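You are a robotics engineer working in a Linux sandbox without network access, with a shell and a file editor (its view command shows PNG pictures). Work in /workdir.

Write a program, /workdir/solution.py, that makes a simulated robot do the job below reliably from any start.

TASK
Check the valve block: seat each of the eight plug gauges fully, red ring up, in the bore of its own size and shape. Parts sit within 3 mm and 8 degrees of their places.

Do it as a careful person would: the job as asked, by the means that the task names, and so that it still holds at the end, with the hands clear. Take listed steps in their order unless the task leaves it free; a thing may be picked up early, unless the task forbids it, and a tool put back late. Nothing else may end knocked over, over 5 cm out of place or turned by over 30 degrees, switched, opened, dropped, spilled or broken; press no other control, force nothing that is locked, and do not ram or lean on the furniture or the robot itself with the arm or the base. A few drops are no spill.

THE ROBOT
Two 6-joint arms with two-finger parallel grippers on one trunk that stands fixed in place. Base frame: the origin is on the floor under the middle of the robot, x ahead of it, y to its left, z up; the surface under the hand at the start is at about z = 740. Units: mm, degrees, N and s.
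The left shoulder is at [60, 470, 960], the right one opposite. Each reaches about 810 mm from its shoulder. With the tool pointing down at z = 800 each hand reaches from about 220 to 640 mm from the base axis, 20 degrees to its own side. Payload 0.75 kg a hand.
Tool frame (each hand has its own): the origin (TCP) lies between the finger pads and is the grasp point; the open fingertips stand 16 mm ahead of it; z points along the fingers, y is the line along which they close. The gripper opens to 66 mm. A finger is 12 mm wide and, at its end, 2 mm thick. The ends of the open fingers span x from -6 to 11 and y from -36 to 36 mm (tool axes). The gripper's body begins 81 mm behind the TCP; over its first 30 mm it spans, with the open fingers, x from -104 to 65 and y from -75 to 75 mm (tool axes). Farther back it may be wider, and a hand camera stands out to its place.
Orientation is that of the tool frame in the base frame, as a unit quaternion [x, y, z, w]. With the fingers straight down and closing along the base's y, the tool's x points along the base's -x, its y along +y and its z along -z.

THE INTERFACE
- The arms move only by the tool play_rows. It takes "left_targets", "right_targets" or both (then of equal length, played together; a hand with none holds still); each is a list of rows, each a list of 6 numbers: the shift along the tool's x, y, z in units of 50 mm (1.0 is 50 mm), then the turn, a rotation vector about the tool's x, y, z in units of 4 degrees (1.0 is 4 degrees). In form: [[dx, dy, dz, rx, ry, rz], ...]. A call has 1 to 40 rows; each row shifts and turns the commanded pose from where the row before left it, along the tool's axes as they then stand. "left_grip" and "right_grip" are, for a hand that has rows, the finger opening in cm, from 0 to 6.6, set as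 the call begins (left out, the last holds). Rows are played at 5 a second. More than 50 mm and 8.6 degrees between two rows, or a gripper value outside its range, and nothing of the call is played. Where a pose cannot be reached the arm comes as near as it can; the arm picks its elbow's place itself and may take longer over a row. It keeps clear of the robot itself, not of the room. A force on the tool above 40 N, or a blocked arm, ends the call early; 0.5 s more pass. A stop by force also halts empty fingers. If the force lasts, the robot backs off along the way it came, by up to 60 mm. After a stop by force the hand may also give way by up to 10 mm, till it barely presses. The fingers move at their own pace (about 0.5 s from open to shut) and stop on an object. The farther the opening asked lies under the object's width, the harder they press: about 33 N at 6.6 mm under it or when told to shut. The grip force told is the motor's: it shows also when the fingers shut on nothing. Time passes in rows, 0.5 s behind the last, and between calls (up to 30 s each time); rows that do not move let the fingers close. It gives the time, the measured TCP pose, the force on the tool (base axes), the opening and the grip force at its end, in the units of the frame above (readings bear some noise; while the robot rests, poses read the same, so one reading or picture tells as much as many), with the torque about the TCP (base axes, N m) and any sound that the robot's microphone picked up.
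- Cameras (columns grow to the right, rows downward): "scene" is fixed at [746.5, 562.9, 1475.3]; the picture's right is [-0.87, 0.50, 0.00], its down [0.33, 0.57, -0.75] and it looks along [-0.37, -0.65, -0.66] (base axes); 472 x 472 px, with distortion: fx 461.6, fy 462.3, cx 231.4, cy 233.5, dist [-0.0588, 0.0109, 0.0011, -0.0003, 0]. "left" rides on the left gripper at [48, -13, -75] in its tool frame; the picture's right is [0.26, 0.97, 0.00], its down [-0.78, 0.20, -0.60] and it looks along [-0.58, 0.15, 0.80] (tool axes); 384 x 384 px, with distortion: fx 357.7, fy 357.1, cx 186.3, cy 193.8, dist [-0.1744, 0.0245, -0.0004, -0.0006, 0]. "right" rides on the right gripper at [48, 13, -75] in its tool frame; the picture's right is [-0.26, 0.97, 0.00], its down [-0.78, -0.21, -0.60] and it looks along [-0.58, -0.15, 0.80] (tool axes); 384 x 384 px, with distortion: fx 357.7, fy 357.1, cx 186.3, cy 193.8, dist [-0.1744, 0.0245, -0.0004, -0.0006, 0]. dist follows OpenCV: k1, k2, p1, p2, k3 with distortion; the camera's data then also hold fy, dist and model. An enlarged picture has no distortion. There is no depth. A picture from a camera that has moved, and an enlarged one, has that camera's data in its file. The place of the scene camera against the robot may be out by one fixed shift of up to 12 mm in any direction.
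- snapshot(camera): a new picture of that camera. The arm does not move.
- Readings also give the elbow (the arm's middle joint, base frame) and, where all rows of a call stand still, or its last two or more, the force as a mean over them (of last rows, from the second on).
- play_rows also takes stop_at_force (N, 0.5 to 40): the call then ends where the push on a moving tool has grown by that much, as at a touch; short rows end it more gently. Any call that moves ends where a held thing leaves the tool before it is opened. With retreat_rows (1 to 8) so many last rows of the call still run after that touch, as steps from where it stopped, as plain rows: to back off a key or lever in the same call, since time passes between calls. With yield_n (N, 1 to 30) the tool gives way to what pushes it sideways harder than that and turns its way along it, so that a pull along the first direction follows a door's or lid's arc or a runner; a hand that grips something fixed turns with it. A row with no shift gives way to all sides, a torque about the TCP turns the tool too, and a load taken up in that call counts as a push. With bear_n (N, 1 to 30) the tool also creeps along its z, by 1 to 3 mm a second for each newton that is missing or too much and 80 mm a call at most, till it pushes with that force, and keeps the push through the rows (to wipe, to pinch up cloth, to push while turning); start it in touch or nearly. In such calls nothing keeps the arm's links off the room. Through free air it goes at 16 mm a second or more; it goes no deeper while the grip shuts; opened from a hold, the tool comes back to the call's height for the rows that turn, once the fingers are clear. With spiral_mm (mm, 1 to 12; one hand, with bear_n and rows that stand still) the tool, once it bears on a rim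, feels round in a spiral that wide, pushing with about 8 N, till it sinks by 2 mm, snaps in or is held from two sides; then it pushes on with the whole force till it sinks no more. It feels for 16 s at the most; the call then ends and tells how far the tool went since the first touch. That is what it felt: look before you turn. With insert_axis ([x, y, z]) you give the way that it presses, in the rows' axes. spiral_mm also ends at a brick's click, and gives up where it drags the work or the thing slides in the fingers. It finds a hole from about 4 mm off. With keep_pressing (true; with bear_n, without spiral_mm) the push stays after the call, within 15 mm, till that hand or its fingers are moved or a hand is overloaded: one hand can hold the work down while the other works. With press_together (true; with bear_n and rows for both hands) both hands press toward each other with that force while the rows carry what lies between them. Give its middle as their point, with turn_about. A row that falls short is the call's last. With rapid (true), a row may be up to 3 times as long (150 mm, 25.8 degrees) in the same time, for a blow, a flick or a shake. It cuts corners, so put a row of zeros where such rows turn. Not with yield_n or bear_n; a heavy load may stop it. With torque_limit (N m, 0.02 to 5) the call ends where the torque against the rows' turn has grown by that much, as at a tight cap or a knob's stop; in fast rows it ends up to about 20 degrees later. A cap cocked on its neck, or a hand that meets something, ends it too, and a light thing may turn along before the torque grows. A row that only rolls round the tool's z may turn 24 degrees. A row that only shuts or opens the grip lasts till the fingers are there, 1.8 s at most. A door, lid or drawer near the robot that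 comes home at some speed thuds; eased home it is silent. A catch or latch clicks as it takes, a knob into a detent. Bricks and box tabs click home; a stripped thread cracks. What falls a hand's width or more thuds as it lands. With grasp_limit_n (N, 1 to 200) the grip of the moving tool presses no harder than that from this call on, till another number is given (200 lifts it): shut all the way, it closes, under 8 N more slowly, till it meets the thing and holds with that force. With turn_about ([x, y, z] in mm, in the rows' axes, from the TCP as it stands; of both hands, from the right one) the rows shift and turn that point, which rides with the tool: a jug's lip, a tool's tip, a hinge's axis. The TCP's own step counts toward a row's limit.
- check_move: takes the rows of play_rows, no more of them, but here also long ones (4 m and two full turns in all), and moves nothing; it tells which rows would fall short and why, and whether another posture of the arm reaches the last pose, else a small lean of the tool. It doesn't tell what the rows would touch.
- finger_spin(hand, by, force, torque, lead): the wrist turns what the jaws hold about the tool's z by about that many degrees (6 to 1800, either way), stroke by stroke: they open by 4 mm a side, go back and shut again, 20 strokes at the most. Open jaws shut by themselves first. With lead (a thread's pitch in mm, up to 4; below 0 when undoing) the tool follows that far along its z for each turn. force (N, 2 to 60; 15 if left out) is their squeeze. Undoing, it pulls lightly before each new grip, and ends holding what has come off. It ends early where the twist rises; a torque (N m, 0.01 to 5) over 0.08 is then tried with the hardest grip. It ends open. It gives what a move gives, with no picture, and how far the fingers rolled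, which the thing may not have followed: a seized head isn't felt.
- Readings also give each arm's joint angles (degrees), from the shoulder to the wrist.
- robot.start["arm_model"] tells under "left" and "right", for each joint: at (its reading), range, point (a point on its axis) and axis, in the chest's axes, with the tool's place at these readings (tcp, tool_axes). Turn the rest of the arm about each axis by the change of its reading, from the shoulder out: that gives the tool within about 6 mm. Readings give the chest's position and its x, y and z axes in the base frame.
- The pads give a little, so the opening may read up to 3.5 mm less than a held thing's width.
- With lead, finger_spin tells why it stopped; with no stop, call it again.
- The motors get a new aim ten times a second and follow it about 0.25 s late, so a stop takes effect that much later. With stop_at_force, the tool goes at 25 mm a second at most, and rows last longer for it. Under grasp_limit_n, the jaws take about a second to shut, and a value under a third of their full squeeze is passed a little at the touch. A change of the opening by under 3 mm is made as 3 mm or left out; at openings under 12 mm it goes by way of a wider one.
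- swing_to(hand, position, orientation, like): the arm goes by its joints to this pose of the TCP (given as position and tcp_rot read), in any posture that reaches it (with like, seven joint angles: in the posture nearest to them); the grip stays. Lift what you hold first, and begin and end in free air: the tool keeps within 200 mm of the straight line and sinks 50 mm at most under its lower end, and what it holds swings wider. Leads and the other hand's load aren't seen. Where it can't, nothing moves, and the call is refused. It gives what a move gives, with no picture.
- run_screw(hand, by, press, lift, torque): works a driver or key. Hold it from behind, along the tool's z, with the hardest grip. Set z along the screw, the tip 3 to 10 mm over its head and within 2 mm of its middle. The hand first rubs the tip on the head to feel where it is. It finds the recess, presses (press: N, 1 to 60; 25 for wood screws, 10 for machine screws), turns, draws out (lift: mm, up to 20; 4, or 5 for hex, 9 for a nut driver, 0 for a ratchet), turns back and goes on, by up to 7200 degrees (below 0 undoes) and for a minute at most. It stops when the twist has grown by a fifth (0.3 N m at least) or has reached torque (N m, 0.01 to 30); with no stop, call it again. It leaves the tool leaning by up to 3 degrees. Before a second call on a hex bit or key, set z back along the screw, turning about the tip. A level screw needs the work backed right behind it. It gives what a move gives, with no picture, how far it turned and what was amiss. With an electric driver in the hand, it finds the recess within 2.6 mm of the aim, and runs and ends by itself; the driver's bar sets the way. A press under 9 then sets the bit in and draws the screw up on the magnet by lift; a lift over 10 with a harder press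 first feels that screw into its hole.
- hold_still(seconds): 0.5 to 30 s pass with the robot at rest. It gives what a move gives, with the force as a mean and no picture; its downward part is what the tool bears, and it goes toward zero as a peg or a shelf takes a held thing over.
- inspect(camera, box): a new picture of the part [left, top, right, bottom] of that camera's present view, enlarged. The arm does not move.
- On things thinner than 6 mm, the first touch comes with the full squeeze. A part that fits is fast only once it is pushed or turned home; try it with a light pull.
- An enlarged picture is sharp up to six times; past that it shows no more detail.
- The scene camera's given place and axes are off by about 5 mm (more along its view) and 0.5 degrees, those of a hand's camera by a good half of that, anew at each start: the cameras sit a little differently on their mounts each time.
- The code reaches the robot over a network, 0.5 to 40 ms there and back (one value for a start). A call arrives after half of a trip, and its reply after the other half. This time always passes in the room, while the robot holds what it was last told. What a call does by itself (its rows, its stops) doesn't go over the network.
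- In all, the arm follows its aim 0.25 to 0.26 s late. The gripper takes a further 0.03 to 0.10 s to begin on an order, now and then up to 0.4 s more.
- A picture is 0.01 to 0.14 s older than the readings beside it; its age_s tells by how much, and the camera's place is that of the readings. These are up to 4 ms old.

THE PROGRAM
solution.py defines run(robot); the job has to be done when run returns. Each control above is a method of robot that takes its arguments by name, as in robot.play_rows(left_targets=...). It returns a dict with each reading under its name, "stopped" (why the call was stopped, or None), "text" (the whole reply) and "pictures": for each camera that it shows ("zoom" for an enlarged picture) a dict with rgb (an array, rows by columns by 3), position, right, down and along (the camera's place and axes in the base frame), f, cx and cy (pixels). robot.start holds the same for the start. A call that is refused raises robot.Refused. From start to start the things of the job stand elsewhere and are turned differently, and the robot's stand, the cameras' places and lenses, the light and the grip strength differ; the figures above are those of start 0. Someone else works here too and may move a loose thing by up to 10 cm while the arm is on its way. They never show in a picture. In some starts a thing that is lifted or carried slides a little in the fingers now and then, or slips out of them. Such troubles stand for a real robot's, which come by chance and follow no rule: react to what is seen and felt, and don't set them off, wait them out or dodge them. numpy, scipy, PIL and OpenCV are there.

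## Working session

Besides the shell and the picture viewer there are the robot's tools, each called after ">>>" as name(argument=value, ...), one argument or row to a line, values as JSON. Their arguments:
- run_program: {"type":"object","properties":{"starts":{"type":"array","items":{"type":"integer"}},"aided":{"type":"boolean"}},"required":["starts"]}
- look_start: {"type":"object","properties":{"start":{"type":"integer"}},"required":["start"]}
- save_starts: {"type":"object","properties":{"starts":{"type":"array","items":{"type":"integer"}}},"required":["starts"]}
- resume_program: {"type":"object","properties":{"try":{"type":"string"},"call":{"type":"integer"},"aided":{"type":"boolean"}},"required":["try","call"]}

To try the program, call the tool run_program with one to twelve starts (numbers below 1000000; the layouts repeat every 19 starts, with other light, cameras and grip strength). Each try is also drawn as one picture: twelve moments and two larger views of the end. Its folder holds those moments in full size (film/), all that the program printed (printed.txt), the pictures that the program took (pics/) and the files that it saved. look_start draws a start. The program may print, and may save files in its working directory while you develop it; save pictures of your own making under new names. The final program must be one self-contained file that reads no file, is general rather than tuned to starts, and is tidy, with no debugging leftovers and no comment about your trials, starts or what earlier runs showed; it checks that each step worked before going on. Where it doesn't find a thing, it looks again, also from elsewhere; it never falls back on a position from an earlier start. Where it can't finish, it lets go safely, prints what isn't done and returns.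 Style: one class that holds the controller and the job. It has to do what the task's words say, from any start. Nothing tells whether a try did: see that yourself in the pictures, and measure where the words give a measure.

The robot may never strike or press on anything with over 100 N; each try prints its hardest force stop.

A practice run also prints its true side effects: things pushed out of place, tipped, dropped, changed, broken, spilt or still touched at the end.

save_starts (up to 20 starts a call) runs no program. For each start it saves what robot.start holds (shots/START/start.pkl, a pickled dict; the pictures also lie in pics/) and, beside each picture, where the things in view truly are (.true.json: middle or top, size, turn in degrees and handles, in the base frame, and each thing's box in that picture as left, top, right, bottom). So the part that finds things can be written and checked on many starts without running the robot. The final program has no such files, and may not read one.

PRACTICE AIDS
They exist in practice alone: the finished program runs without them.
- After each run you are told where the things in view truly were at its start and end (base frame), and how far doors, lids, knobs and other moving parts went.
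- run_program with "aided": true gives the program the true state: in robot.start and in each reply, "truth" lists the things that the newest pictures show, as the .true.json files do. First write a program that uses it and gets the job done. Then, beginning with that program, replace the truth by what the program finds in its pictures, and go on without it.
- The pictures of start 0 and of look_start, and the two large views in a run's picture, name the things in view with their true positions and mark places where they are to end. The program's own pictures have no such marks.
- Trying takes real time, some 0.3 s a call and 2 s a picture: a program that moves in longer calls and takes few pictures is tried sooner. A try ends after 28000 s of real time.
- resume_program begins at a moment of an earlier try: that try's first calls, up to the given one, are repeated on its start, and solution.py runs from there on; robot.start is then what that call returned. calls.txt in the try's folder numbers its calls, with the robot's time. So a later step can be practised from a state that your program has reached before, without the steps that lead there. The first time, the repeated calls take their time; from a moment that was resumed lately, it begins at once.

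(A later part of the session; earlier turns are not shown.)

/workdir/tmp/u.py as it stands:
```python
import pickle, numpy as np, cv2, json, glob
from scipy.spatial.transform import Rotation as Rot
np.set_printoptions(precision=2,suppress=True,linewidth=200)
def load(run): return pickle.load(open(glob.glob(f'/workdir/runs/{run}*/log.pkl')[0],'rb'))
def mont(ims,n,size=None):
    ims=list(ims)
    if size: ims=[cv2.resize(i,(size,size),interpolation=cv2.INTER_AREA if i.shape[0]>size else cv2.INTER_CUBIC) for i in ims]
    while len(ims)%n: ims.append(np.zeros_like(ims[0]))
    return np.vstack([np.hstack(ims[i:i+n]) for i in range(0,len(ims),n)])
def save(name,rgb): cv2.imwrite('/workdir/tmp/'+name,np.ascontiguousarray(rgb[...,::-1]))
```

>>> run_program(
  starts=[15,12],
)

```text
start 15: the program ran to its end; ended at 74 s after 159 calls; force stops 0; side effects: none; picture: runs/006_start15/film.png
truly, at the start (base frame, mm): square plug gauge middle [545.0, 162.0, 781.0], turned -93.0 degrees; small round plug gauge middle [625.0, 190.0, 781.0], turned 82.0 degrees; triangle plug gauge middle [325.0, 2.0, 781.0], turned -72.0 degrees; large round plug gauge middle [350.0, 141.0, 781.0], turned -178.0 degrees; medium round plug gauge middle [347.0, 58.0, 781.0], turned -31.0 degrees; flat plug gauge middle [291.0, -67.0, 781.0], turned -121.0 degrees; hexagon plug gauge middle [640.0, 120.0, 781.0], turned 100.0 degrees; half round plug gauge middle [500.0, -122.0, 781.0], turned -66.0 degrees; gauge holder middle [458.0, 243.0, 748.0], turned -90.0 degrees; gauge holder middle [458.0, -67.0, 748.0], turned -90.0 degrees; brown mailer right inner wall middle [390.0, 470.0, 741.0], turned to 0.0 degrees (shut 90.0, open 0.0); valve block middle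 [448.0, 88.0, 753.0], turned -90.0 degrees; brown mailer right wall top middle [390.0, 497.0, 741.0], turned to 0.0 degrees (shut 90.0, open 0.0); gauge block case middle [553.0, 428.0, 752.0], turned -4.0 degrees; brown mailer right outer wall middle [390.0, 525.0, 741.0], turned to -0.0 degrees (shut 90.0, open 0.0); brown mailer right front ear middle [314.0, 531.0, 741.0], turned to -0.0 degrees (shut 90.0, open 0.0)
truly, at the end (base frame, mm): square plug gauge middle [545.0, 162.0, 781.0], turned -93.0 degrees; small round plug gauge middle [625.0, 190.0, 781.0], turned 82.0 degrees; triangle plug gauge middle [325.0, 2.0, 781.0], turned -72.0 degrees; large round plug gauge middle [350.0, 141.0, 781.0], turned -178.0 degrees; medium round plug gauge middle [347.0, 58.0, 781.0], turned -31.0 degrees; flat plug gauge middle [291.0, -67.0, 781.0], turned -121.0 degrees; hexagon plug gauge middle [640.0, 120.0, 781.0], turned 100.0 degrees; half round plug gauge middle [500.0, -122.0, 781.0], turned -66.0 degrees; valve block middle [448.0, 88.0, 753.0], turned -90.0 degrees; gauge holder middle [458.0, 243.0, 748.0], turned -90.0 degrees; gauge holder middle [458.0, -67.0, 748.0], turned -90.0 degrees; vee block middle [758.0, 68.0, 757.0], turned -86.0 degrees; gauge block case middle [553.0, 428.0, 752.0], turned -4.0 degrees; brown mailer right inner wall middle [390.0, 470.0, 741.0], turned to 0.0 degrees (shut 90.0, open 0.0); vee block middle [763.0, -22.0, 757.0], turned -97.0 degrees
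truly, parts that move: brown mailer right inner wall turns from 90 (shut) to 0 (open) degrees: 0 at the start, 0 to 0 on the way, 0 at the end; brown mailer right wall top turns from 90 (shut) to 0 (open) degrees: 0 at the start, 0 to 0 on the way, 0 at the end; brown mailer right outer wall turns from 90 (shut) to 0 (open) degrees: -0 at the start, -0 to -0 on the way, -0 at the end; brown mailer right front ear turns from 90 (shut) to 0 (open) degrees: -0 at the start, -0 to -0 on the way, -0 at the end; brown mailer right back ear turns from 90 (shut) to 0 (open) degrees: 0 at the start, 0 to 0 on the way, 0 at the end
 l 53.5 [420.  88. 890.] err [-0.3 -0.4 -6.6] rot [ 0.85  0.35 -0.95] F [4.9, -5.4, -0.3] J [46.8, 39.4, 0.0, 64.4, -0.3, 77.1, 91.0] 
 l 55.3 [420.  88. 890.] err [ 0.1 -0.6 -6.5] rot [ 0.73  0.24 -0.65] F [5.3, -6.4, -0.5] J [46.8, 39.3, 0.0, 64.4, -0.3, 76.9, 136.2] 
 l 58.4 [420.  88. 890.] err [-0.2  0.7 -5.9] rot [1.03 0.34 0.46] F [-2.3, 1.6, -0.7] J [46.8, 39.3, 0.0, 64.3, -0.4, 77.4, 47.3] 
 l 59.2 [418.5  88.  890. ] err [ 2.4  1.2 -9.9] rot [1.03 0.77 0.12] F [11.1, -10.4, -1.0] J [46.8, 39.3, 0.0, 65.1, -0.8, 76.2, 47.0] 
 l 59.9 [417.  88. 890.] err [ 2.8  2.2 -9.7] rot [0.8  0.85 0.01] F [10.2, -10.3, -1.2] J [47.1, 38.3, 0.0, 66.8, -1.4, 74.6, 47.4] 
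 l 60.6 [415.5  88.  890. ] err [  2.4   1.6 -10.4] rot [ 1.26  0.82 -0.08] F [11.0, -11.4, -1.2] J [47.7, 37.9, 0.0, 67.7, -2.5, 73.7, 48.3] 
 l 61.4 [417.  88. 890.] err [ -2.1   1.5 -10.3] rot [1.15 0.62 0.02] F [-3.2, 2.5, -3.9] J [47.7, 37.9, 0.0, 67.7, -1.8, 74.3, 48.2] 
 l 62.1 [418.5  88.  890. ] err [-2.   1.3 -5.2] rot [0.69 0.2  0.12] F [-5.2, 5.9, -0.6] J [47.3, 37.9, 0.0, 66.7, -1.1, 75.4, 47.6] 
 l 62.9 [420.  88. 890.] err [-2.  -0.3 -0.8] rot [ 0.69 -0.11  0.11] F [-9.8, 9.7, -0.4] J [47.1, 38.5, 0.0, 64.7, -0.5, 77.3, 47.3] 
 l 64.0 [442.5  88.  890. ] err [ 1.   0.7 -0.1] rot [0.63 0.06 0.38] F [-13.9, 11.7, -1.5] J [41.4, 55.1, 0.0, 34.9, 9.7, 101.6, 42.8] 
 l 64.8 [465.  88. 890.] err [-17.5   0.3  -2. ] rot [  0.66 -11.24  -0.65] F [-7.9, 6.2, 0.2] J [40.4, 64.5, 0.0, 17.5, 12.4, 112.6, 43.1] 
 l 66.3 [420.  88. 890.] err [-14.7  -0.1 -16.5] rot [  0.92 -10.44   0.  ] F [8.3, -9.1, -2.8] J [51.3, 33.2, 0.0, 78.1, -9.8, 63.1, 55.2] 
 l 67.3 [397.5  88.  890. ] err [-14.5   1.4 -21.1] rot [  1.15 -10.9    0.04] F [5.3, -9.6, -3.2] J [58.5, 27.5, 0.0, 92.5, -29.5, 50.7, 75.4] 
 l 68.3 [375.  88. 890.] err [-13.2   1.7 -24.6] rot [  1.03 -11.22   0.16] F [5.1, -8.2, -3.2] J [66.1, 26.1, 0.0, 102.6, -54.7, 48.1, 102.9] 
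 l 70.3 [420.  88. 890.] err [-18.5   1.3  -9.1] rot [  0.24 -11.4    0.11] F [-7.6, 7.5, -0.1] J [51.6, 31.3, 0.0, 79.9, -10.3, 62.3, 11.0] 
 l 71.2 [405. 103. 890.] err [-13.2   2.3 -19.4] rot [  1.37 -10.84  -0.02] F [6.8, -7.5, -3.1] J [52.0, 22.3, 0.0, 100.2, -17.5, 38.1, 17.8] 
 l 72.3 [390. 118. 890.] err [-12.    2.5 -20.3] rot [  0.98 -11.32   0.21] F [5.7, -7.0, -2.5] J [52.7, 15.4, 0.0, 118.2, -50.7, 15.4, 51.2] 
 l 74.2 [420.  88. 980.] err [-36.9   0.4 -12.6] rot [  0.69 -11.71  -0.92] F [-6.2, 8.8, -2.2] J [53.6, 24.8, 0.0, 73.7, -10.0, 75.3, 54.7]

start 12: the program ran to its end; ended at 72 s after 159 calls; force stops 0; side effects: none; picture: runs/006_start12/film.png
truly, at the start (base frame, mm): square plug gauge middle [371.0, 258.0, 781.0], turned 59.0 degrees; small round plug gauge middle [550.0, -14.0, 781.0], turned 92.0 degrees; triangle plug gauge middle [340.0, 6.0, 781.0], turned 82.0 degrees; large round plug gauge middle [591.0, 298.0, 781.0], turned 173.0 degrees; medium round plug gauge middle [616.0, 95.0, 781.0], turned -29.0 degrees; flat plug gauge middle [610.0, 39.0, 781.0], turned -81.0 degrees; hexagon plug gauge middle [325.0, -47.0, 781.0], turned 47.0 degrees; half round plug gauge middle [303.0, 147.0, 781.0], turned -123.0 degrees; gauge holder middle [458.0, -117.0, 748.0], turned -90.0 degrees; gauge holder middle [458.0, 193.0, 748.0], turned -90.0 degrees; valve block middle [448.0, 38.0, 753.0], turned -90.0 degrees; brown mailer right inner wall middle [390.0, 420.0, 741.0], turned to 0.0 degrees (shut 90.0, open 0.0); gauge block case middle [553.0, 378.0, 752.0], turned -4.0 degrees; brown mailer right wall top middle [390.0, 447.0, 741.0], turned to 0.0 degrees (shut 90.0, open 0.0); brown mailer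 right outer wall middle [390.0, 475.0, 741.0], turned to -0.0 degrees (shut 90.0, open 0.0); brown mailer right back ear middle [465.0, 481.0, 741.0], turned to 0.0 degrees (shut 90.0, open 0.0)
truly, at the end (base frame, mm): square plug gauge middle [371.0, 258.0, 781.0], turned 59.0 degrees; small round plug gauge middle [550.0, -14.0, 781.0], turned 92.0 degrees; triangle plug gauge middle [340.0, 6.0, 781.0], turned 82.0 degrees; large round plug gauge middle [591.0, 298.0, 781.0], turned 173.0 degrees; medium round plug gauge middle [616.0, 95.0, 781.0], turned -29.0 degrees; flat plug gauge middle [610.0, 39.0, 781.0], turned -81.0 degrees; hexagon plug gauge middle [325.0, -47.0, 781.0], turned 47.0 degrees; half round plug gauge middle [303.0, 147.0, 781.0], turned -123.0 degrees; valve block middle [448.0, 38.0, 753.0], turned -90.0 degrees; gauge holder middle [458.0, 193.0, 748.0], turned -90.0 degrees; gauge holder middle [458.0, -117.0, 748.0], turned -90.0 degrees; gauge block case middle [553.0, 378.0, 752.0], turned -4.0 degrees; brown mailer right inner wall middle [390.0, 420.0, 741.0], turned to 0.0 degrees (shut 90.0, open 0.0); brown mailer right wall top middle [390.0, 447.0, 741.0], turned to 0.0 degrees (shut 90.0, open 0.0); vee block middle [758.0, 18.0, 757.0], turned -86.0 degrees; brown mailer right outer wall middle [390.0, 475.0, 741.0], turned to -0.0 degrees (shut 90.0, open 0.0)
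truly, parts that move: brown mailer right inner wall turns from 90 (shut) to 0 (open) degrees: 0 at the start, 0 to 0 on the way, 0 at the end; brown mailer right wall top turns from 90 (shut) to 0 (open) degrees: 0 at the start, 0 to 0 on the way, 0 at the end; brown mailer right outer wall turns from 90 (shut) to 0 (open) degrees: -0 at the start, -0 to -0 on the way, -0 at the end; brown mailer right back ear turns from 90 (shut) to 0 (open) degrees: 0 at the start, 0 to 0 on the way, 0 at the end; brown mailer right front ear turns from 90 (shut) to 0 (open) degrees: -0 at the start, -0 to -0 on the way, -0 at the end

 l 52.1 [420.  88. 890.] err [-0.7  0.5 -3.9] rot [ 0.85  0.35 -0.8 ] F [0.8, -1.2, -1.2] J [46.8, 39.0, 0.0, 64.5, -0.2, 77.3, 91.0] 
 l 53.8 [420.  88. 890.] err [ 0.5 -0.8 -4.2] rot [ 0.32 -0.   -0.65] F [6.7, -7.4, 0.3] J [46.8, 39.0, 0.0, 64.6, -0.2, 76.7, 136.2] 
 l 56.7 [420.  88. 890.] err [-0.1  0.1 -4.3] rot [0.57 0.23 0.23] F [1.5, -2.3, -0.8] J [46.8, 39.0, 0.0, 64.6, -0.2, 76.9, 47.0] 
 l 57.4 [418.5  88.  890. ] err [ 1.7  1.8 -9.4] rot [0.69 0.66 0.12] F [10.6, -10.8, -1.2] J [46.8, 38.9, 0.0, 65.7, -0.6, 75.7, 47.0] 
 l 58.2 [417.  88. 890.] err [  1.8   2.  -10.4] rot [0.91 0.51 0.25] F [10.5, -10.8, -2.0] J [47.3, 38.1, 0.0, 67.3, -1.7, 74.3, 47.9] 
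 l 59.0 [415.5  88.  890. ] err [ 3.1  2.3 -9.9] rot [0.8  0.48 0.02] F [10.5, -10.5, -1.7] J [47.5, 37.5, 0.0, 68.3, -2.5, 73.2, 48.2] 
 l 59.7 [417.  88. 890.] err [-1.4  1.6 -6.6] rot [0.91 0.51 0.13] F [-3.3, 3.9, -1.5] J [47.6, 37.5, 0.0, 67.7, -1.7, 74.5, 48.1] 
 l 60.4 [418.5  88.  890. ] err [-2.5  0.  -1.1] rot [ 0.57 -0.15  0.  ] F [-8.5, 8.3, -0.3] J [47.5, 37.5, 0.0, 66.6, -1.3, 75.5, 47.8] 
 l 61.2 [420.  88. 890.] err [-2.  -0.6  0.3] rot [ 0.34 -0.34  0.  ] F [-9.5, 9.0, -0.9] J [47.1, 38.1, 0.0, 65.2, -0.4, 76.7, 47.1] 
 l 62.2 [442.5  88.  890. ] err [ 0.  -0.2  1.3] rot [ 0.48 -0.52  0.17] F [-12.6, 10.8, -1.1] J [41.6, 54.3, 0.0, 36.1, 9.5, 100.7, 42.6] 
 l 63.0 [465.  88. 890.] err [-16.8  -1.3   1.5] rot [  0.27 -11.7   -0.31] F [-9.6, 6.8, -0.6] J [40.5, 63.8, 0.0, 18.2, 12.4, 112.0, 43.4] 
 l 64.4 [420.  88. 890.] err [-14.9   2.1 -17.5] rot [  1.03 -10.44  -0.11] F [7.7, -9.1, -1.4] J [51.1, 33.0, 0.0, 78.6, -9.8, 62.9, 55.0] 
 l 65.5 [397.5  88.  890. ] err [-15.2   1.3 -21.3] rot [  1.04 -11.13   0.02] F [5.7, -9.1, -2.4] J [58.6, 27.3, 0.0, 92.9, -29.9, 50.3, 75.8] 
 l 66.4 [375.  88. 890.] err [-13.9   0.4 -25. ] rot [  0.92 -11.11   0.13] F [4.0, -8.5, -4.0] J [66.2, 26.2, 0.0, 102.5, -54.6, 48.0, 102.9] 
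 l 68.3 [420.  88. 890.] err [-18.6   0.8  -8.7] rot [  0.24 -12.02  -0.04] F [-7.1, 7.9, 0.2] J [51.9, 31.2, 0.0, 80.1, -10.8, 61.9, 11.3] 
 l 69.4 [405. 103. 890.] err [-12.8   2.6 -18.9] rot [  1.04 -10.95   0.18] F [7.1, -8.3, -2.4] J [52.0, 22.1, 0.0, 100.4, -17.6, 37.7, 18.1] 
 l 70.4 [390. 118. 890.] err [-11.4   1.6 -18.8] rot [  0.84 -11.08   0.67] F [5.8, -5.3, -3.1] J [52.8, 15.3, 0.0, 117.8, -49.8, 15.9, 50.8] 
 l 72.3 [420.  88. 980.] err [-37.3   2.2 -10.5] rot [  0.46 -11.95  -0.92] F [-6.4, 6.9, -2.3] J [53.6, 24.1, 0.0, 74.5, -10.1, 74.7, 54.7]
```

```bash
cd /workdir; cat runs/006_start15/printed.txt | cut -c1-170
```

```text
 r 1.9 [ 307.9 -349.  1015.2] err [ 0.9  2.2 -0.6] rot [ 0.69  0.   -0.23] F [5.8, 3.4, 3.1] J [26.2, -14.1, 0.0, 113.9, 0.2, 81.0, 25.9] 
 l 3.7 [420.  88. 890.] err [-1.7  3.4  0.3] rot [ 0.57  0.23 -0.23] F [-8.4, 10.0, -1.1] J [46.7, 38.0, 0.0, 65.5, -0.3, 77.2, 46.5] 
ax0 l 4.5 [421.  88. 890.] err [-0.5  1.7 -0.4] rot [ 0.57  0.11 -0.11] F [-9.5, 10.7, -1.7] J [46.7, 38.6, 0.0, 64.5, -0.3, 77.4, 46.6] 
ax0 l 5.2 [422.  88. 890.] err [-1.2  1.  -0.5] rot [ 0.57  0.11 -0.11] F [-9.2, 10.1, -1.1] J [46.7, 38.8, 0.0, 64.2, -0.3, 77.6, 46.6] 
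ax0 l 5.9 [423.  88. 890.] err [-2.1  0.9 -0.5] rot [ 0.57  0.11 -0.11] F [-8.3, 10.1, -0.1] J [46.7, 38.8, 0.0, 64.2, -0.3, 77.6, 46.6] 
ax0 l 6.7 [424.  88. 890.] err [-2.5  0.3 -0.8] rot [ 0.57  0.11 -0.11] F [-9.6, 9.7, 0.2] J [46.7, 39.0, 0.0, 63.8, -0.3, 77.7, 46.6] 
ax0 l 7.4 [426.  88. 890.] err [-3.  -0.4 -0.5] rot [0.57 0.11 0.  ] F [-9.4, 11.0, -0.2] J [46.6, 39.3, 0.0, 63.2, -0.3, 78.0, 46.6] 
ax0 l 8.2 [428.  88. 890.] err [-3.2 -0.7 -0.4] rot [0.57 0.11 0.11] F [-9.8, 10.0, -0.6] J [46.5, 39.7, 0.0, 62.6, -0.3, 78.3, 46.6] 
ax0 l 8.9 [432.  88. 890.] err [-2.7 -0.2 -0.6] rot [0.57 0.11 0.11] F [-9.9, 10.3, -0.9] J [46.1, 40.3, 0.0, 61.4, -0.3, 78.8, 46.2] 
ax0 l 9.7 [430.  88. 890.] err [-0.3 -0.4 -0.6] rot [0.46 0.11 0.11] F [-2.1, 3.0, 0.8] J [46.1, 40.4, 0.0, 61.3, -0.3, 78.8, 46.2] 
ax0 l 10.4 [428.  88. 890.] err [ 2.  -0.8 -0.6] rot [0.34 0.   0.11] F [2.0, -2.9, 2.6] J [46.1, 40.4, 0.0, 61.3, -0.3, 78.6, 46.2] 
ax0 l 11.1 [426.  88. 890.] err [ 2.8  0.7 -4.1] rot [0.69 0.23 0.11] F [6.7, -6.8, 0.4] J [46.1, 40.4, 0.0, 62.0, -0.3, 78.3, 46.2] 
ax0 l 11.9 [424.  88. 890.] err [ 3.5  1.5 -6.4] rot [0.92 0.46 0.11] F [8.4, -8.5, -0.1] J [46.1, 40.4, 0.0, 62.5, -0.3, 78.1, 46.2] 
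ax0 l 12.6 [422.  88. 890.] err [  2.6   1.7 -10.3] rot [1.15 0.57 0.  ] F [10.3, -10.8, -1.3] J [46.3, 40.4, 0.0, 63.2, -0.3, 77.7, 46.4] 
ax0 l 13.4 [420.  88. 890.] err [  3.1   2.  -10.3] rot [1.15 0.69 0.  ] F [11.8, -11.5, -1.1] J [46.4, 40.1, 0.0, 63.7, -0.3, 77.6, 46.5] 
ax0 l 14.1 [416.  88. 890.] err [  3.    1.7 -10.1] rot [1.15 0.69 0.  ] F [11.1, -11.2, -1.3] J [46.8, 39.5, 0.0, 64.8, -0.3, 77.1, 46.8] 
ax0 l 14.8 [412.  88. 890.] err [  2.6   1.5 -11.1] rot [1.15 0.69 0.  ] F [10.6, -11.5, -1.6] J [47.1, 39.0, 0.0, 65.9, -0.3, 76.5, 47.2] 
ax0 l 15.6 [420.  88. 890.] err [-3.1 -0.5 -4.6] rot [0.92 0.46 0.11] F [-6.8, 6.3, -1.7] J [47.1, 38.9, 0.0, 64.7, -0.3, 77.3, 47.2] 
ax1 l 16.3 [420.  89. 890.] err [-2.8 -1.4 -4.4] rot [0.92 0.46 0.11] F [-2.4, 2.0, -2.0] J [47.0, 38.9, 0.0, 64.6, -0.3, 77.4, 47.1] 
ax1 l 17.1 [420.  90. 890.] err [-1.6 -1.4 -4.3] rot [0.92 0.34 0.11] F [0.4, -2.5, 1.3] J [46.9, 39.0, 0.0, 64.6, -0.3, 77.3, 47.0] 
ax1 l 17.8 [420.  91. 890.] err [-0.8 -2.6 -4.4] rot [0.8  0.34 0.11] F [5.6, -7.1, 1.3] J [46.9, 38.9, 0.0, 64.6, -0.3, 77.2, 47.0] 
ax1 l 18.6 [420.  92. 890.] err [-0.9 -2.8 -4.9] rot [0.8  0.34 0.11] F [6.3, -7.6, 1.1] J [46.8, 38.9, 0.0, 64.8, -0.3, 77.1, 46.9] 
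ax1 l 19.3 [420.  94. 890.] err [-0.9 -2.1 -8.3] rot [1.03 0.46 0.11] F [7.8, -9.0, -0.1] J [46.6, 38.9, 0.0, 65.5, -0.3, 76.7, 46.8] 
ax1 l 20.0 [420.  96. 890.] err [-0.5 -2.4 -9.6] rot [1.15 0.57 0.11] F [10.8, -11.4, -1.6] J [46.4, 38.9, 0.0, 65.7, -0.3, 76.6, 46.6] 
ax1 l 20.8 [420. 100. 890.] err [-0.8 -1.8 -9.8] rot [1.15 0.57 0.11] F [9.7, -11.1, -1.9] J [46.1, 38.2, 0.0, 67.1, -0.3, 76.0, 46.3] 
ax1 l 21.5 [420.  98. 890.] err [-0.7  0.5 -9.9] rot [1.15 0.69 0.11] F [2.4, -2.8, -2.9] J [46.1, 38.1, 0.0, 67.2, -0.3, 76.0, 46.2] 
ax1 l 22.3 [420.  96. 890.] err [-0.6  2.4 -8.5] rot [1.15 0.69 0.11] F [-4.1, 5.2, -3.8] J [46.1, 38.1, 0.0, 66.9, -0.3, 76.3, 46.2] 
ax1 l 23.0 [420.  94. 890.] err [ 0.5  3.  -5.2] rot [1.03 0.46 0.11] F [-5.2, 6.4, -2.4] J [46.1, 38.1, 0.0, 66.3, -0.3, 76.7, 46.2] 
ax1 l 23.8 [420.  92. 890.] err [ 1.2  3.5 -2.8] rot [0.8  0.34 0.11] F [-6.8, 8.7, -1.4] J [46.1, 38.1, 0.0, 65.8, -0.3, 76.9, 46.3] 
ax1 l 24.5 [420.  90. 890.] err [ 1.3  3.  -0.3] rot [0.57 0.11 0.  ] F [-8.4, 10.5, -1.2] J [46.3, 38.2, 0.0, 65.2, -0.3, 77.1, 46.4] 
ax1 l 25.2 [420.  88. 890.] err [ 2.1  3.6 -0.1] rot [0.57 0.11 0.11] F [-8.8, 10.9, 0.0] J [46.4, 38.5, 0.0, 64.6, -0.3, 77.4, 46.5] 
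ax1 l 26.0 [420.  84. 890.] err [ 2.2  2.6 -0.4] rot [0.57 0.11 0.  ] F [-8.3, 10.8, -1.8] J [46.8, 39.3, 0.0, 63.1, -0.3, 78.1, 46.8] 
ax1 l 26.7 [420.  80. 890.] err [1.7 3.2 0. ] rot [0.57 0.11 0.  ] F [-8.9, 10.6, -0.2] J [47.1, 39.9, 0.0, 62.1, -0.3, 78.6, 47.1] 
ax1 l 27.5 [420.  88. 890.] err [-0.8 -1.9 -8.1] rot [1.03 0.46 0.  ] F [8.4, -10.8, -0.6] J [47.1, 39.9, 0.0, 63.6, -0.3, 77.6, 47.1] 
ax2 l 28.2 [420.  88. 891.] err [-0.7 -1.4 -9.6] rot [1.15 0.57 0.  ] F [8.6, -10.2, -0.2] J [47.0, 39.9, 0.0, 63.8, -0.3, 77.5, 47.1] 
ax2 l 28.9 [420.  88. 892.] err [ -0.8  -1.1 -10.5] rot [1.15 0.57 0.  ] F [8.2, -9.7, -2.5] J [47.0, 39.9, 0.0, 63.8, -0.3, 77.6, 47.1] 
ax2 l 29.7 [420.  88. 893.] err [ -1.5  -0.4 -11.4] rot [1.26 0.8  0.11] F [3.4, -4.1, -2.0] J [47.0, 39.9, 0.0, 63.8, -0.3, 77.9, 47.1] 
ax2 l 30.4 [420.  88. 894.] err [ -1.8   0.  -12.2] rot [1.38 0.92 0.11] F [3.2, -3.0, -3.5] J [47.0, 39.8, 0.0, 63.8, -0.3, 78.1, 47.1] 
ax2 l 31.2 [420.  88. 896.] err [ -1.8   0.4 -13.4] rot [1.49 0.92 0.11] F [4.0, -6.3, -3.9] J [47.0, 39.8, 0.0, 63.8, -0.3, 78.1, 47.1] 
ax2 l 31.9 [420.  88. 898.] err [ -2.9   1.2 -14.8] rot [1.83 1.15 0.11] F [0.3, -0.5, -5.9] J [47.0, 39.8, 0.0, 63.7, -0.3, 78.7, 47.1] 
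ax2 l 32.7 [420.  88. 902.] err [ -3.    1.3 -15.2] rot [1.83 1.15 0.11] F [0.5, -0.5, -5.7] J [47.0, 39.6, 0.0, 63.3, -0.3, 79.2, 47.1] 
ax2 l 33.4 [420.  88. 900.] err [ -2.5   0.8 -12.9] rot [1.6  1.03 0.11] F [1.6, -3.0, -2.4] J [47.0, 39.6, 0.0, 63.3, -0.3, 79.1, 47.1] 
ax2 l 34.2 [420.  88. 898.] err [ -1.4   0.  -10.9] rot [1.38 0.8  0.11] F [4.2, -4.7, -2.6] J [47.0, 39.5, 0.0, 63.3, -0.3, 78.8, 47.0] 
ax2 l 34.9 [420.  88. 896.] err [-0.9 -0.8 -8.7] rot [1.15 0.57 0.11] F [6.8, -8.6, -1.4] J [46.9, 39.5, 0.0, 63.3, -0.3, 78.4, 47.0] 
ax2 l 35.6 [420.  88. 894.] err [ 0.  -1.6 -6.5] rot [0.92 0.34 0.11] F [7.3, -7.2, -0.3] J [46.9, 39.5, 0.0, 63.3, -0.3, 78.2, 47.0] 
ax2 l 36.4 [420.  88. 892.] err [ 0.4 -2.  -5.2] rot [0.8  0.23 0.11] F [6.4, -7.8, 0.0] J [46.9, 39.5, 0.0, 63.4, -0.3, 77.8, 47.0] 
ax2 l 37.1 [420.  88. 890.] err [-0.1 -1.7 -5.1] rot [0.8  0.34 0.11] F [6.3, -7.7, -0.3] J [46.9, 39.5, 0.0, 63.8, -0.3, 77.5, 47.0] 
ax2 l 37.9 [420.  88. 886.] err [ 0.3 -2.  -2.5] rot [0.57 0.11 0.11] F [4.4, -5.9, 2.2] J [46.9, 39.5, 0.0, 64.1, -0.3, 77.0, 47.0] 
ax2 l 38.6 [420.  88. 882.] err [ 0.4 -1.8 -1.2] rot [0.46 0.   0.11] F [3.7, -6.7, 1.2] J [46.9, 39.5, 0.0, 64.6, -0.3, 76.3, 47.0] 
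ax2 l 39.3 [420.  88. 890.] err [-1.9  0.8 -9.1] rot [1.15 0.57 0.11] F [0.7, -0.6, -1.9] J [46.9, 39.5, 0.0, 64.6, -0.3, 77.3, 47.0] 
 l 40.1 [420.  88. 890.] err [-1.5  0.7 -9. ] rot [ 1.14  0.47 -0.43] F [2.6, -2.9, -1.8] J [46.9, 39.5, 0.0, 64.6, -0.4, 77.2, 47.5] 
 l 40.8 [420.  88. 890.] err [-2.3  0.1 -8.8] rot [ 1.02  0.71 -0.51] F [0.8, -2.2, -1.5] J [46.9, 39.5, 0.0, 64.6, -0.1, 77.2, 48.4] 
 l 41.8 [420.  88. 890.] err [-2.2  0.6 -8.4] rot [ 1.13  0.72 -0.48] F [0.7, -1.9, -2.3] J [46.9, 39.5, 0.0, 64.5, -0.2, 77.4, 49.4] 
 l 42.5 [420.  88. 890.] err [-1.7  0.9 -8.2] rot [1.25 0.59 0.18] F [-1.9, 1.1, -3.2] J [46.9, 39.5, 0.0, 64.5, -0.3, 77.4, 49.1] 
 l 43.2 [420.  88. 890.] err [-2.1 -0.1 -8.3] rot [0.91 0.7  0.15] F [3.2, -2.9, -1.3] J [46.9, 39.4, 0.0, 64.5, -0.1, 77.2, 48.1] 
 l 44.0 [420.  88. 890.] err [-2.1  0.5 -8. ] rot [1.15 0.8  0.34] F [-2.3, 1.9, -2.4] J [46.9, 39.4, 0.0, 64.5, -0.2, 77.4, 47.2] 
 l 45.5 [420.  88. 890.] err [-1.5 -0.1 -7.6] rot [0.87 0.6  0.2 ] F [-0.7, 0.7, -2.2] J [46.9, 39.4, 0.0, 64.5, -0.2, 77.3, 17.1] 
 l 47.0 [420.  88. 890.] err [-0.3 -0.4 -7.1] rot [0.84 0.31 0.1 ] F [1.1, -1.4, -1.2] J [46.9, 39.4, 0.0, 64.3, -0.3, 77.1, -13.0] 
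 l 48.3 [420.  88. 890.] err [-0.6  0.6 -7. ] rot [1.05 0.41 0.32] F [1.2, -1.5, -1.2] J [46.9, 39.4, 0.0, 64.3, -0.4, 77.3, -42.7] 
 l 50.0 [420.  88. 890.] err [-1.   0.8 -6.8] rot [ 1.05  0.43 -0.54] F [-1.3, 0.7, -1.3] J [46.9, 39.4, 0.0, 64.3, -0.4, 77.5, 1.4] 
 l 51.8 [420.  88. 890.] err [-0.3 -0.3 -6.7] rot [ 0.8   0.34 -0.69] F [3.8, -3.8, -0.8] J [46.9, 39.4, 0.0, 64.3, -0.3, 77.2, 46.2] 
 l 53.5 [420.  88. 890.] err [-0.3 -0.4 -6.6] rot [ 0.85  0.35 -0.95] F [4.9, -5.4, -0.3] J [46.8, 39.4, 0.0, 64.4, -0.3, 77.1, 91.0] 
 l 55.3 [420.  88. 890.] err [ 0.1 -0.6 -6.5] rot [ 0.73  0.24 -0.65] F [5.3, -6.4, -0.5] J [46.8, 39.3, 0.0, 64.4, -0.3, 76.9, 136.2] 
 l 58.4 [420.  88. 890.] err [-0.2  0.7 -5.9] rot [1.03 0.34 0.46] F [-2.3, 1.6, -0.7] J [46.8, 39.3, 0.0, 64.3, -0.4, 77.4, 47.3] 
 l 59.2 [418.5  88.  890. ] err [ 2.4  1.2 -9.9] rot [1.03 0.77 0.12] F [11.1, -10.4, -1.0] J [46.8, 39.3, 0.0, 65.1, -0.8, 76.2, 47.0] 
 l 59.9 [417.  88. 890.] err [ 2.8  2.2 -9.7] rot [0.8  0.85 0.01] F [10.2, -10.3, -1.2] J [47.1, 38.3, 0.0, 66.8, -1.4, 74.6, 47.4] 
 l 60.6 [415.5  88.  890. ] err [  2.4   1.6 -10.4] rot [ 1.26  0.82 -0.08] F [11.0, -11.4, -1.2] J [47.7, 37.9, 0.0, 67.7, -2.5, 73.7, 48.3] 
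 l 61.4 [417.  88. 890.] err [ -2.1   1.5 -10.3] rot [1.15 0.62 0.02] F [-3.2, 2.5, -3.9] J [47.7, 37.9, 0.0, 67.7, -1.8, 74.3, 48.2] 
 l 62.1 [418.5  88.  890. ] err [-2.   1.3 -5.2] rot [0.69 0.2  0.12] F [-5.2, 5.9, -0.6] J [47.3, 37.9, 0.0, 66.7, -1.1, 75.4, 47.6] 
 l 62.9 [420.  88. 890.] err [-2.  -0.3 -0.8] rot [ 0.69 -0.11  0.11] F [-9.8, 9.7, -0.4] J [47.1, 38.5, 0.0, 64.7, -0.5, 77.3, 47.3] 
 l 64.0 [442.5  88.  890. ] err [ 1.   0.7 -0.1] rot [0.63 0.06 0.38] F [-13.9, 11.7, -1.5] J [41.4, 55.1, 0.0, 34.9, 9.7, 101.6, 42.8] 
 l 64.8 [465.  88. 890.] err [-17.5   0.3  -2. ] rot [  0.66 -11.24  -0.65] F [-7.9, 6.2, 0.2] J [40.4, 64.5, 0.0, 17.5, 12.4, 112.6, 43.1] 
 l 66.3 [420.  88. 890.] err [-14.7  -0.1 -16.5] rot [  0.92 -10.44   0.  ] F [8.3, -9.1, -2.8] J [51.3, 33.2, 0.0, 78.1, -9.8, 63.1, 55.2] 
 l 67.3 [397.5  88.  890. ] err [-14.5   1.4 -21.1] rot [  1.15 -10.9    0.04] F [5.3, -9.6, -3.2] J [58.5, 27.5, 0.0, 92.5, -29.5, 50.7, 75.4] 
 l 68.3 [375.  88. 890.] err [-13.2   1.7 -24.6] rot [  1.03 -11.22   0.16] F [5.1, -8.2, -3.2] J [66.1, 26.1, 0.0, 102.6, -54.7, 48.1, 102.9] 
 l 70.3 [420.  88. 890.] err [-18.5   1.3  -9.1] rot [  0.24 -11.4    0.11] F [-7.6, 7.5, -0.1] J [51.6, 31.3, 0.0, 79.9, -10.3, 62.3, 11.0] 
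 l 71.2 [405. 103. 890.] err [-13.2   2.3 -19.4] rot [  1.37 -10.84  -0.02] F [6.8, -7.5, -3.1] J [52.0, 22.3, 0.0, 100.2, -17.5, 38.1, 17.8] 
 l 72.3 [390. 118. 890.] err [-12.    2.5 -20.3] rot [  0.98 -11.32   0.21] F [5.7, -7.0, -2.5] J [52.7, 15.4, 0.0, 118.2, -50.7, 15.4, 51.2] 
 l 74.2 [420.  88. 980.] err [-36.9   0.4 -12.6] rot [  0.69 -11.71  -0.92] F [-6.2, 8.8, -2.2] J [53.6, 24.8, 0.0, 73.7, -10.0, 75.3, 54.7] 
```

```bash
cd /workdir/tmp; python3 -c "
from u import *
L=load('006_start15')[1:]; M=load('006_start12')[1:]
print([(i,t[0],t[1]['pictures']['zoom']['rgb'].shape,t[1]['pictures']['zoom']['f']) for i,t in enumerate(L) if i<4])
ims=[L[i][1]['pictures']['zoom']['rgb'] for i in (0,1,2,58,63,71,72,76,78,79)]+[M[i][1]['pictures']['zoom']['rgb'] for i in (0,1,58,63,76,79)]
save('z.png',mont(ims,4,384))
"
```

```text
[(0, 'a', (384, 384, 3), 314.1), (1, 'b', (384, 384, 3), 434.8), (2, 'wide', (384, 384, 3), 316.2), (3, 'ax0', (384, 384, 3), 434.8)]
```

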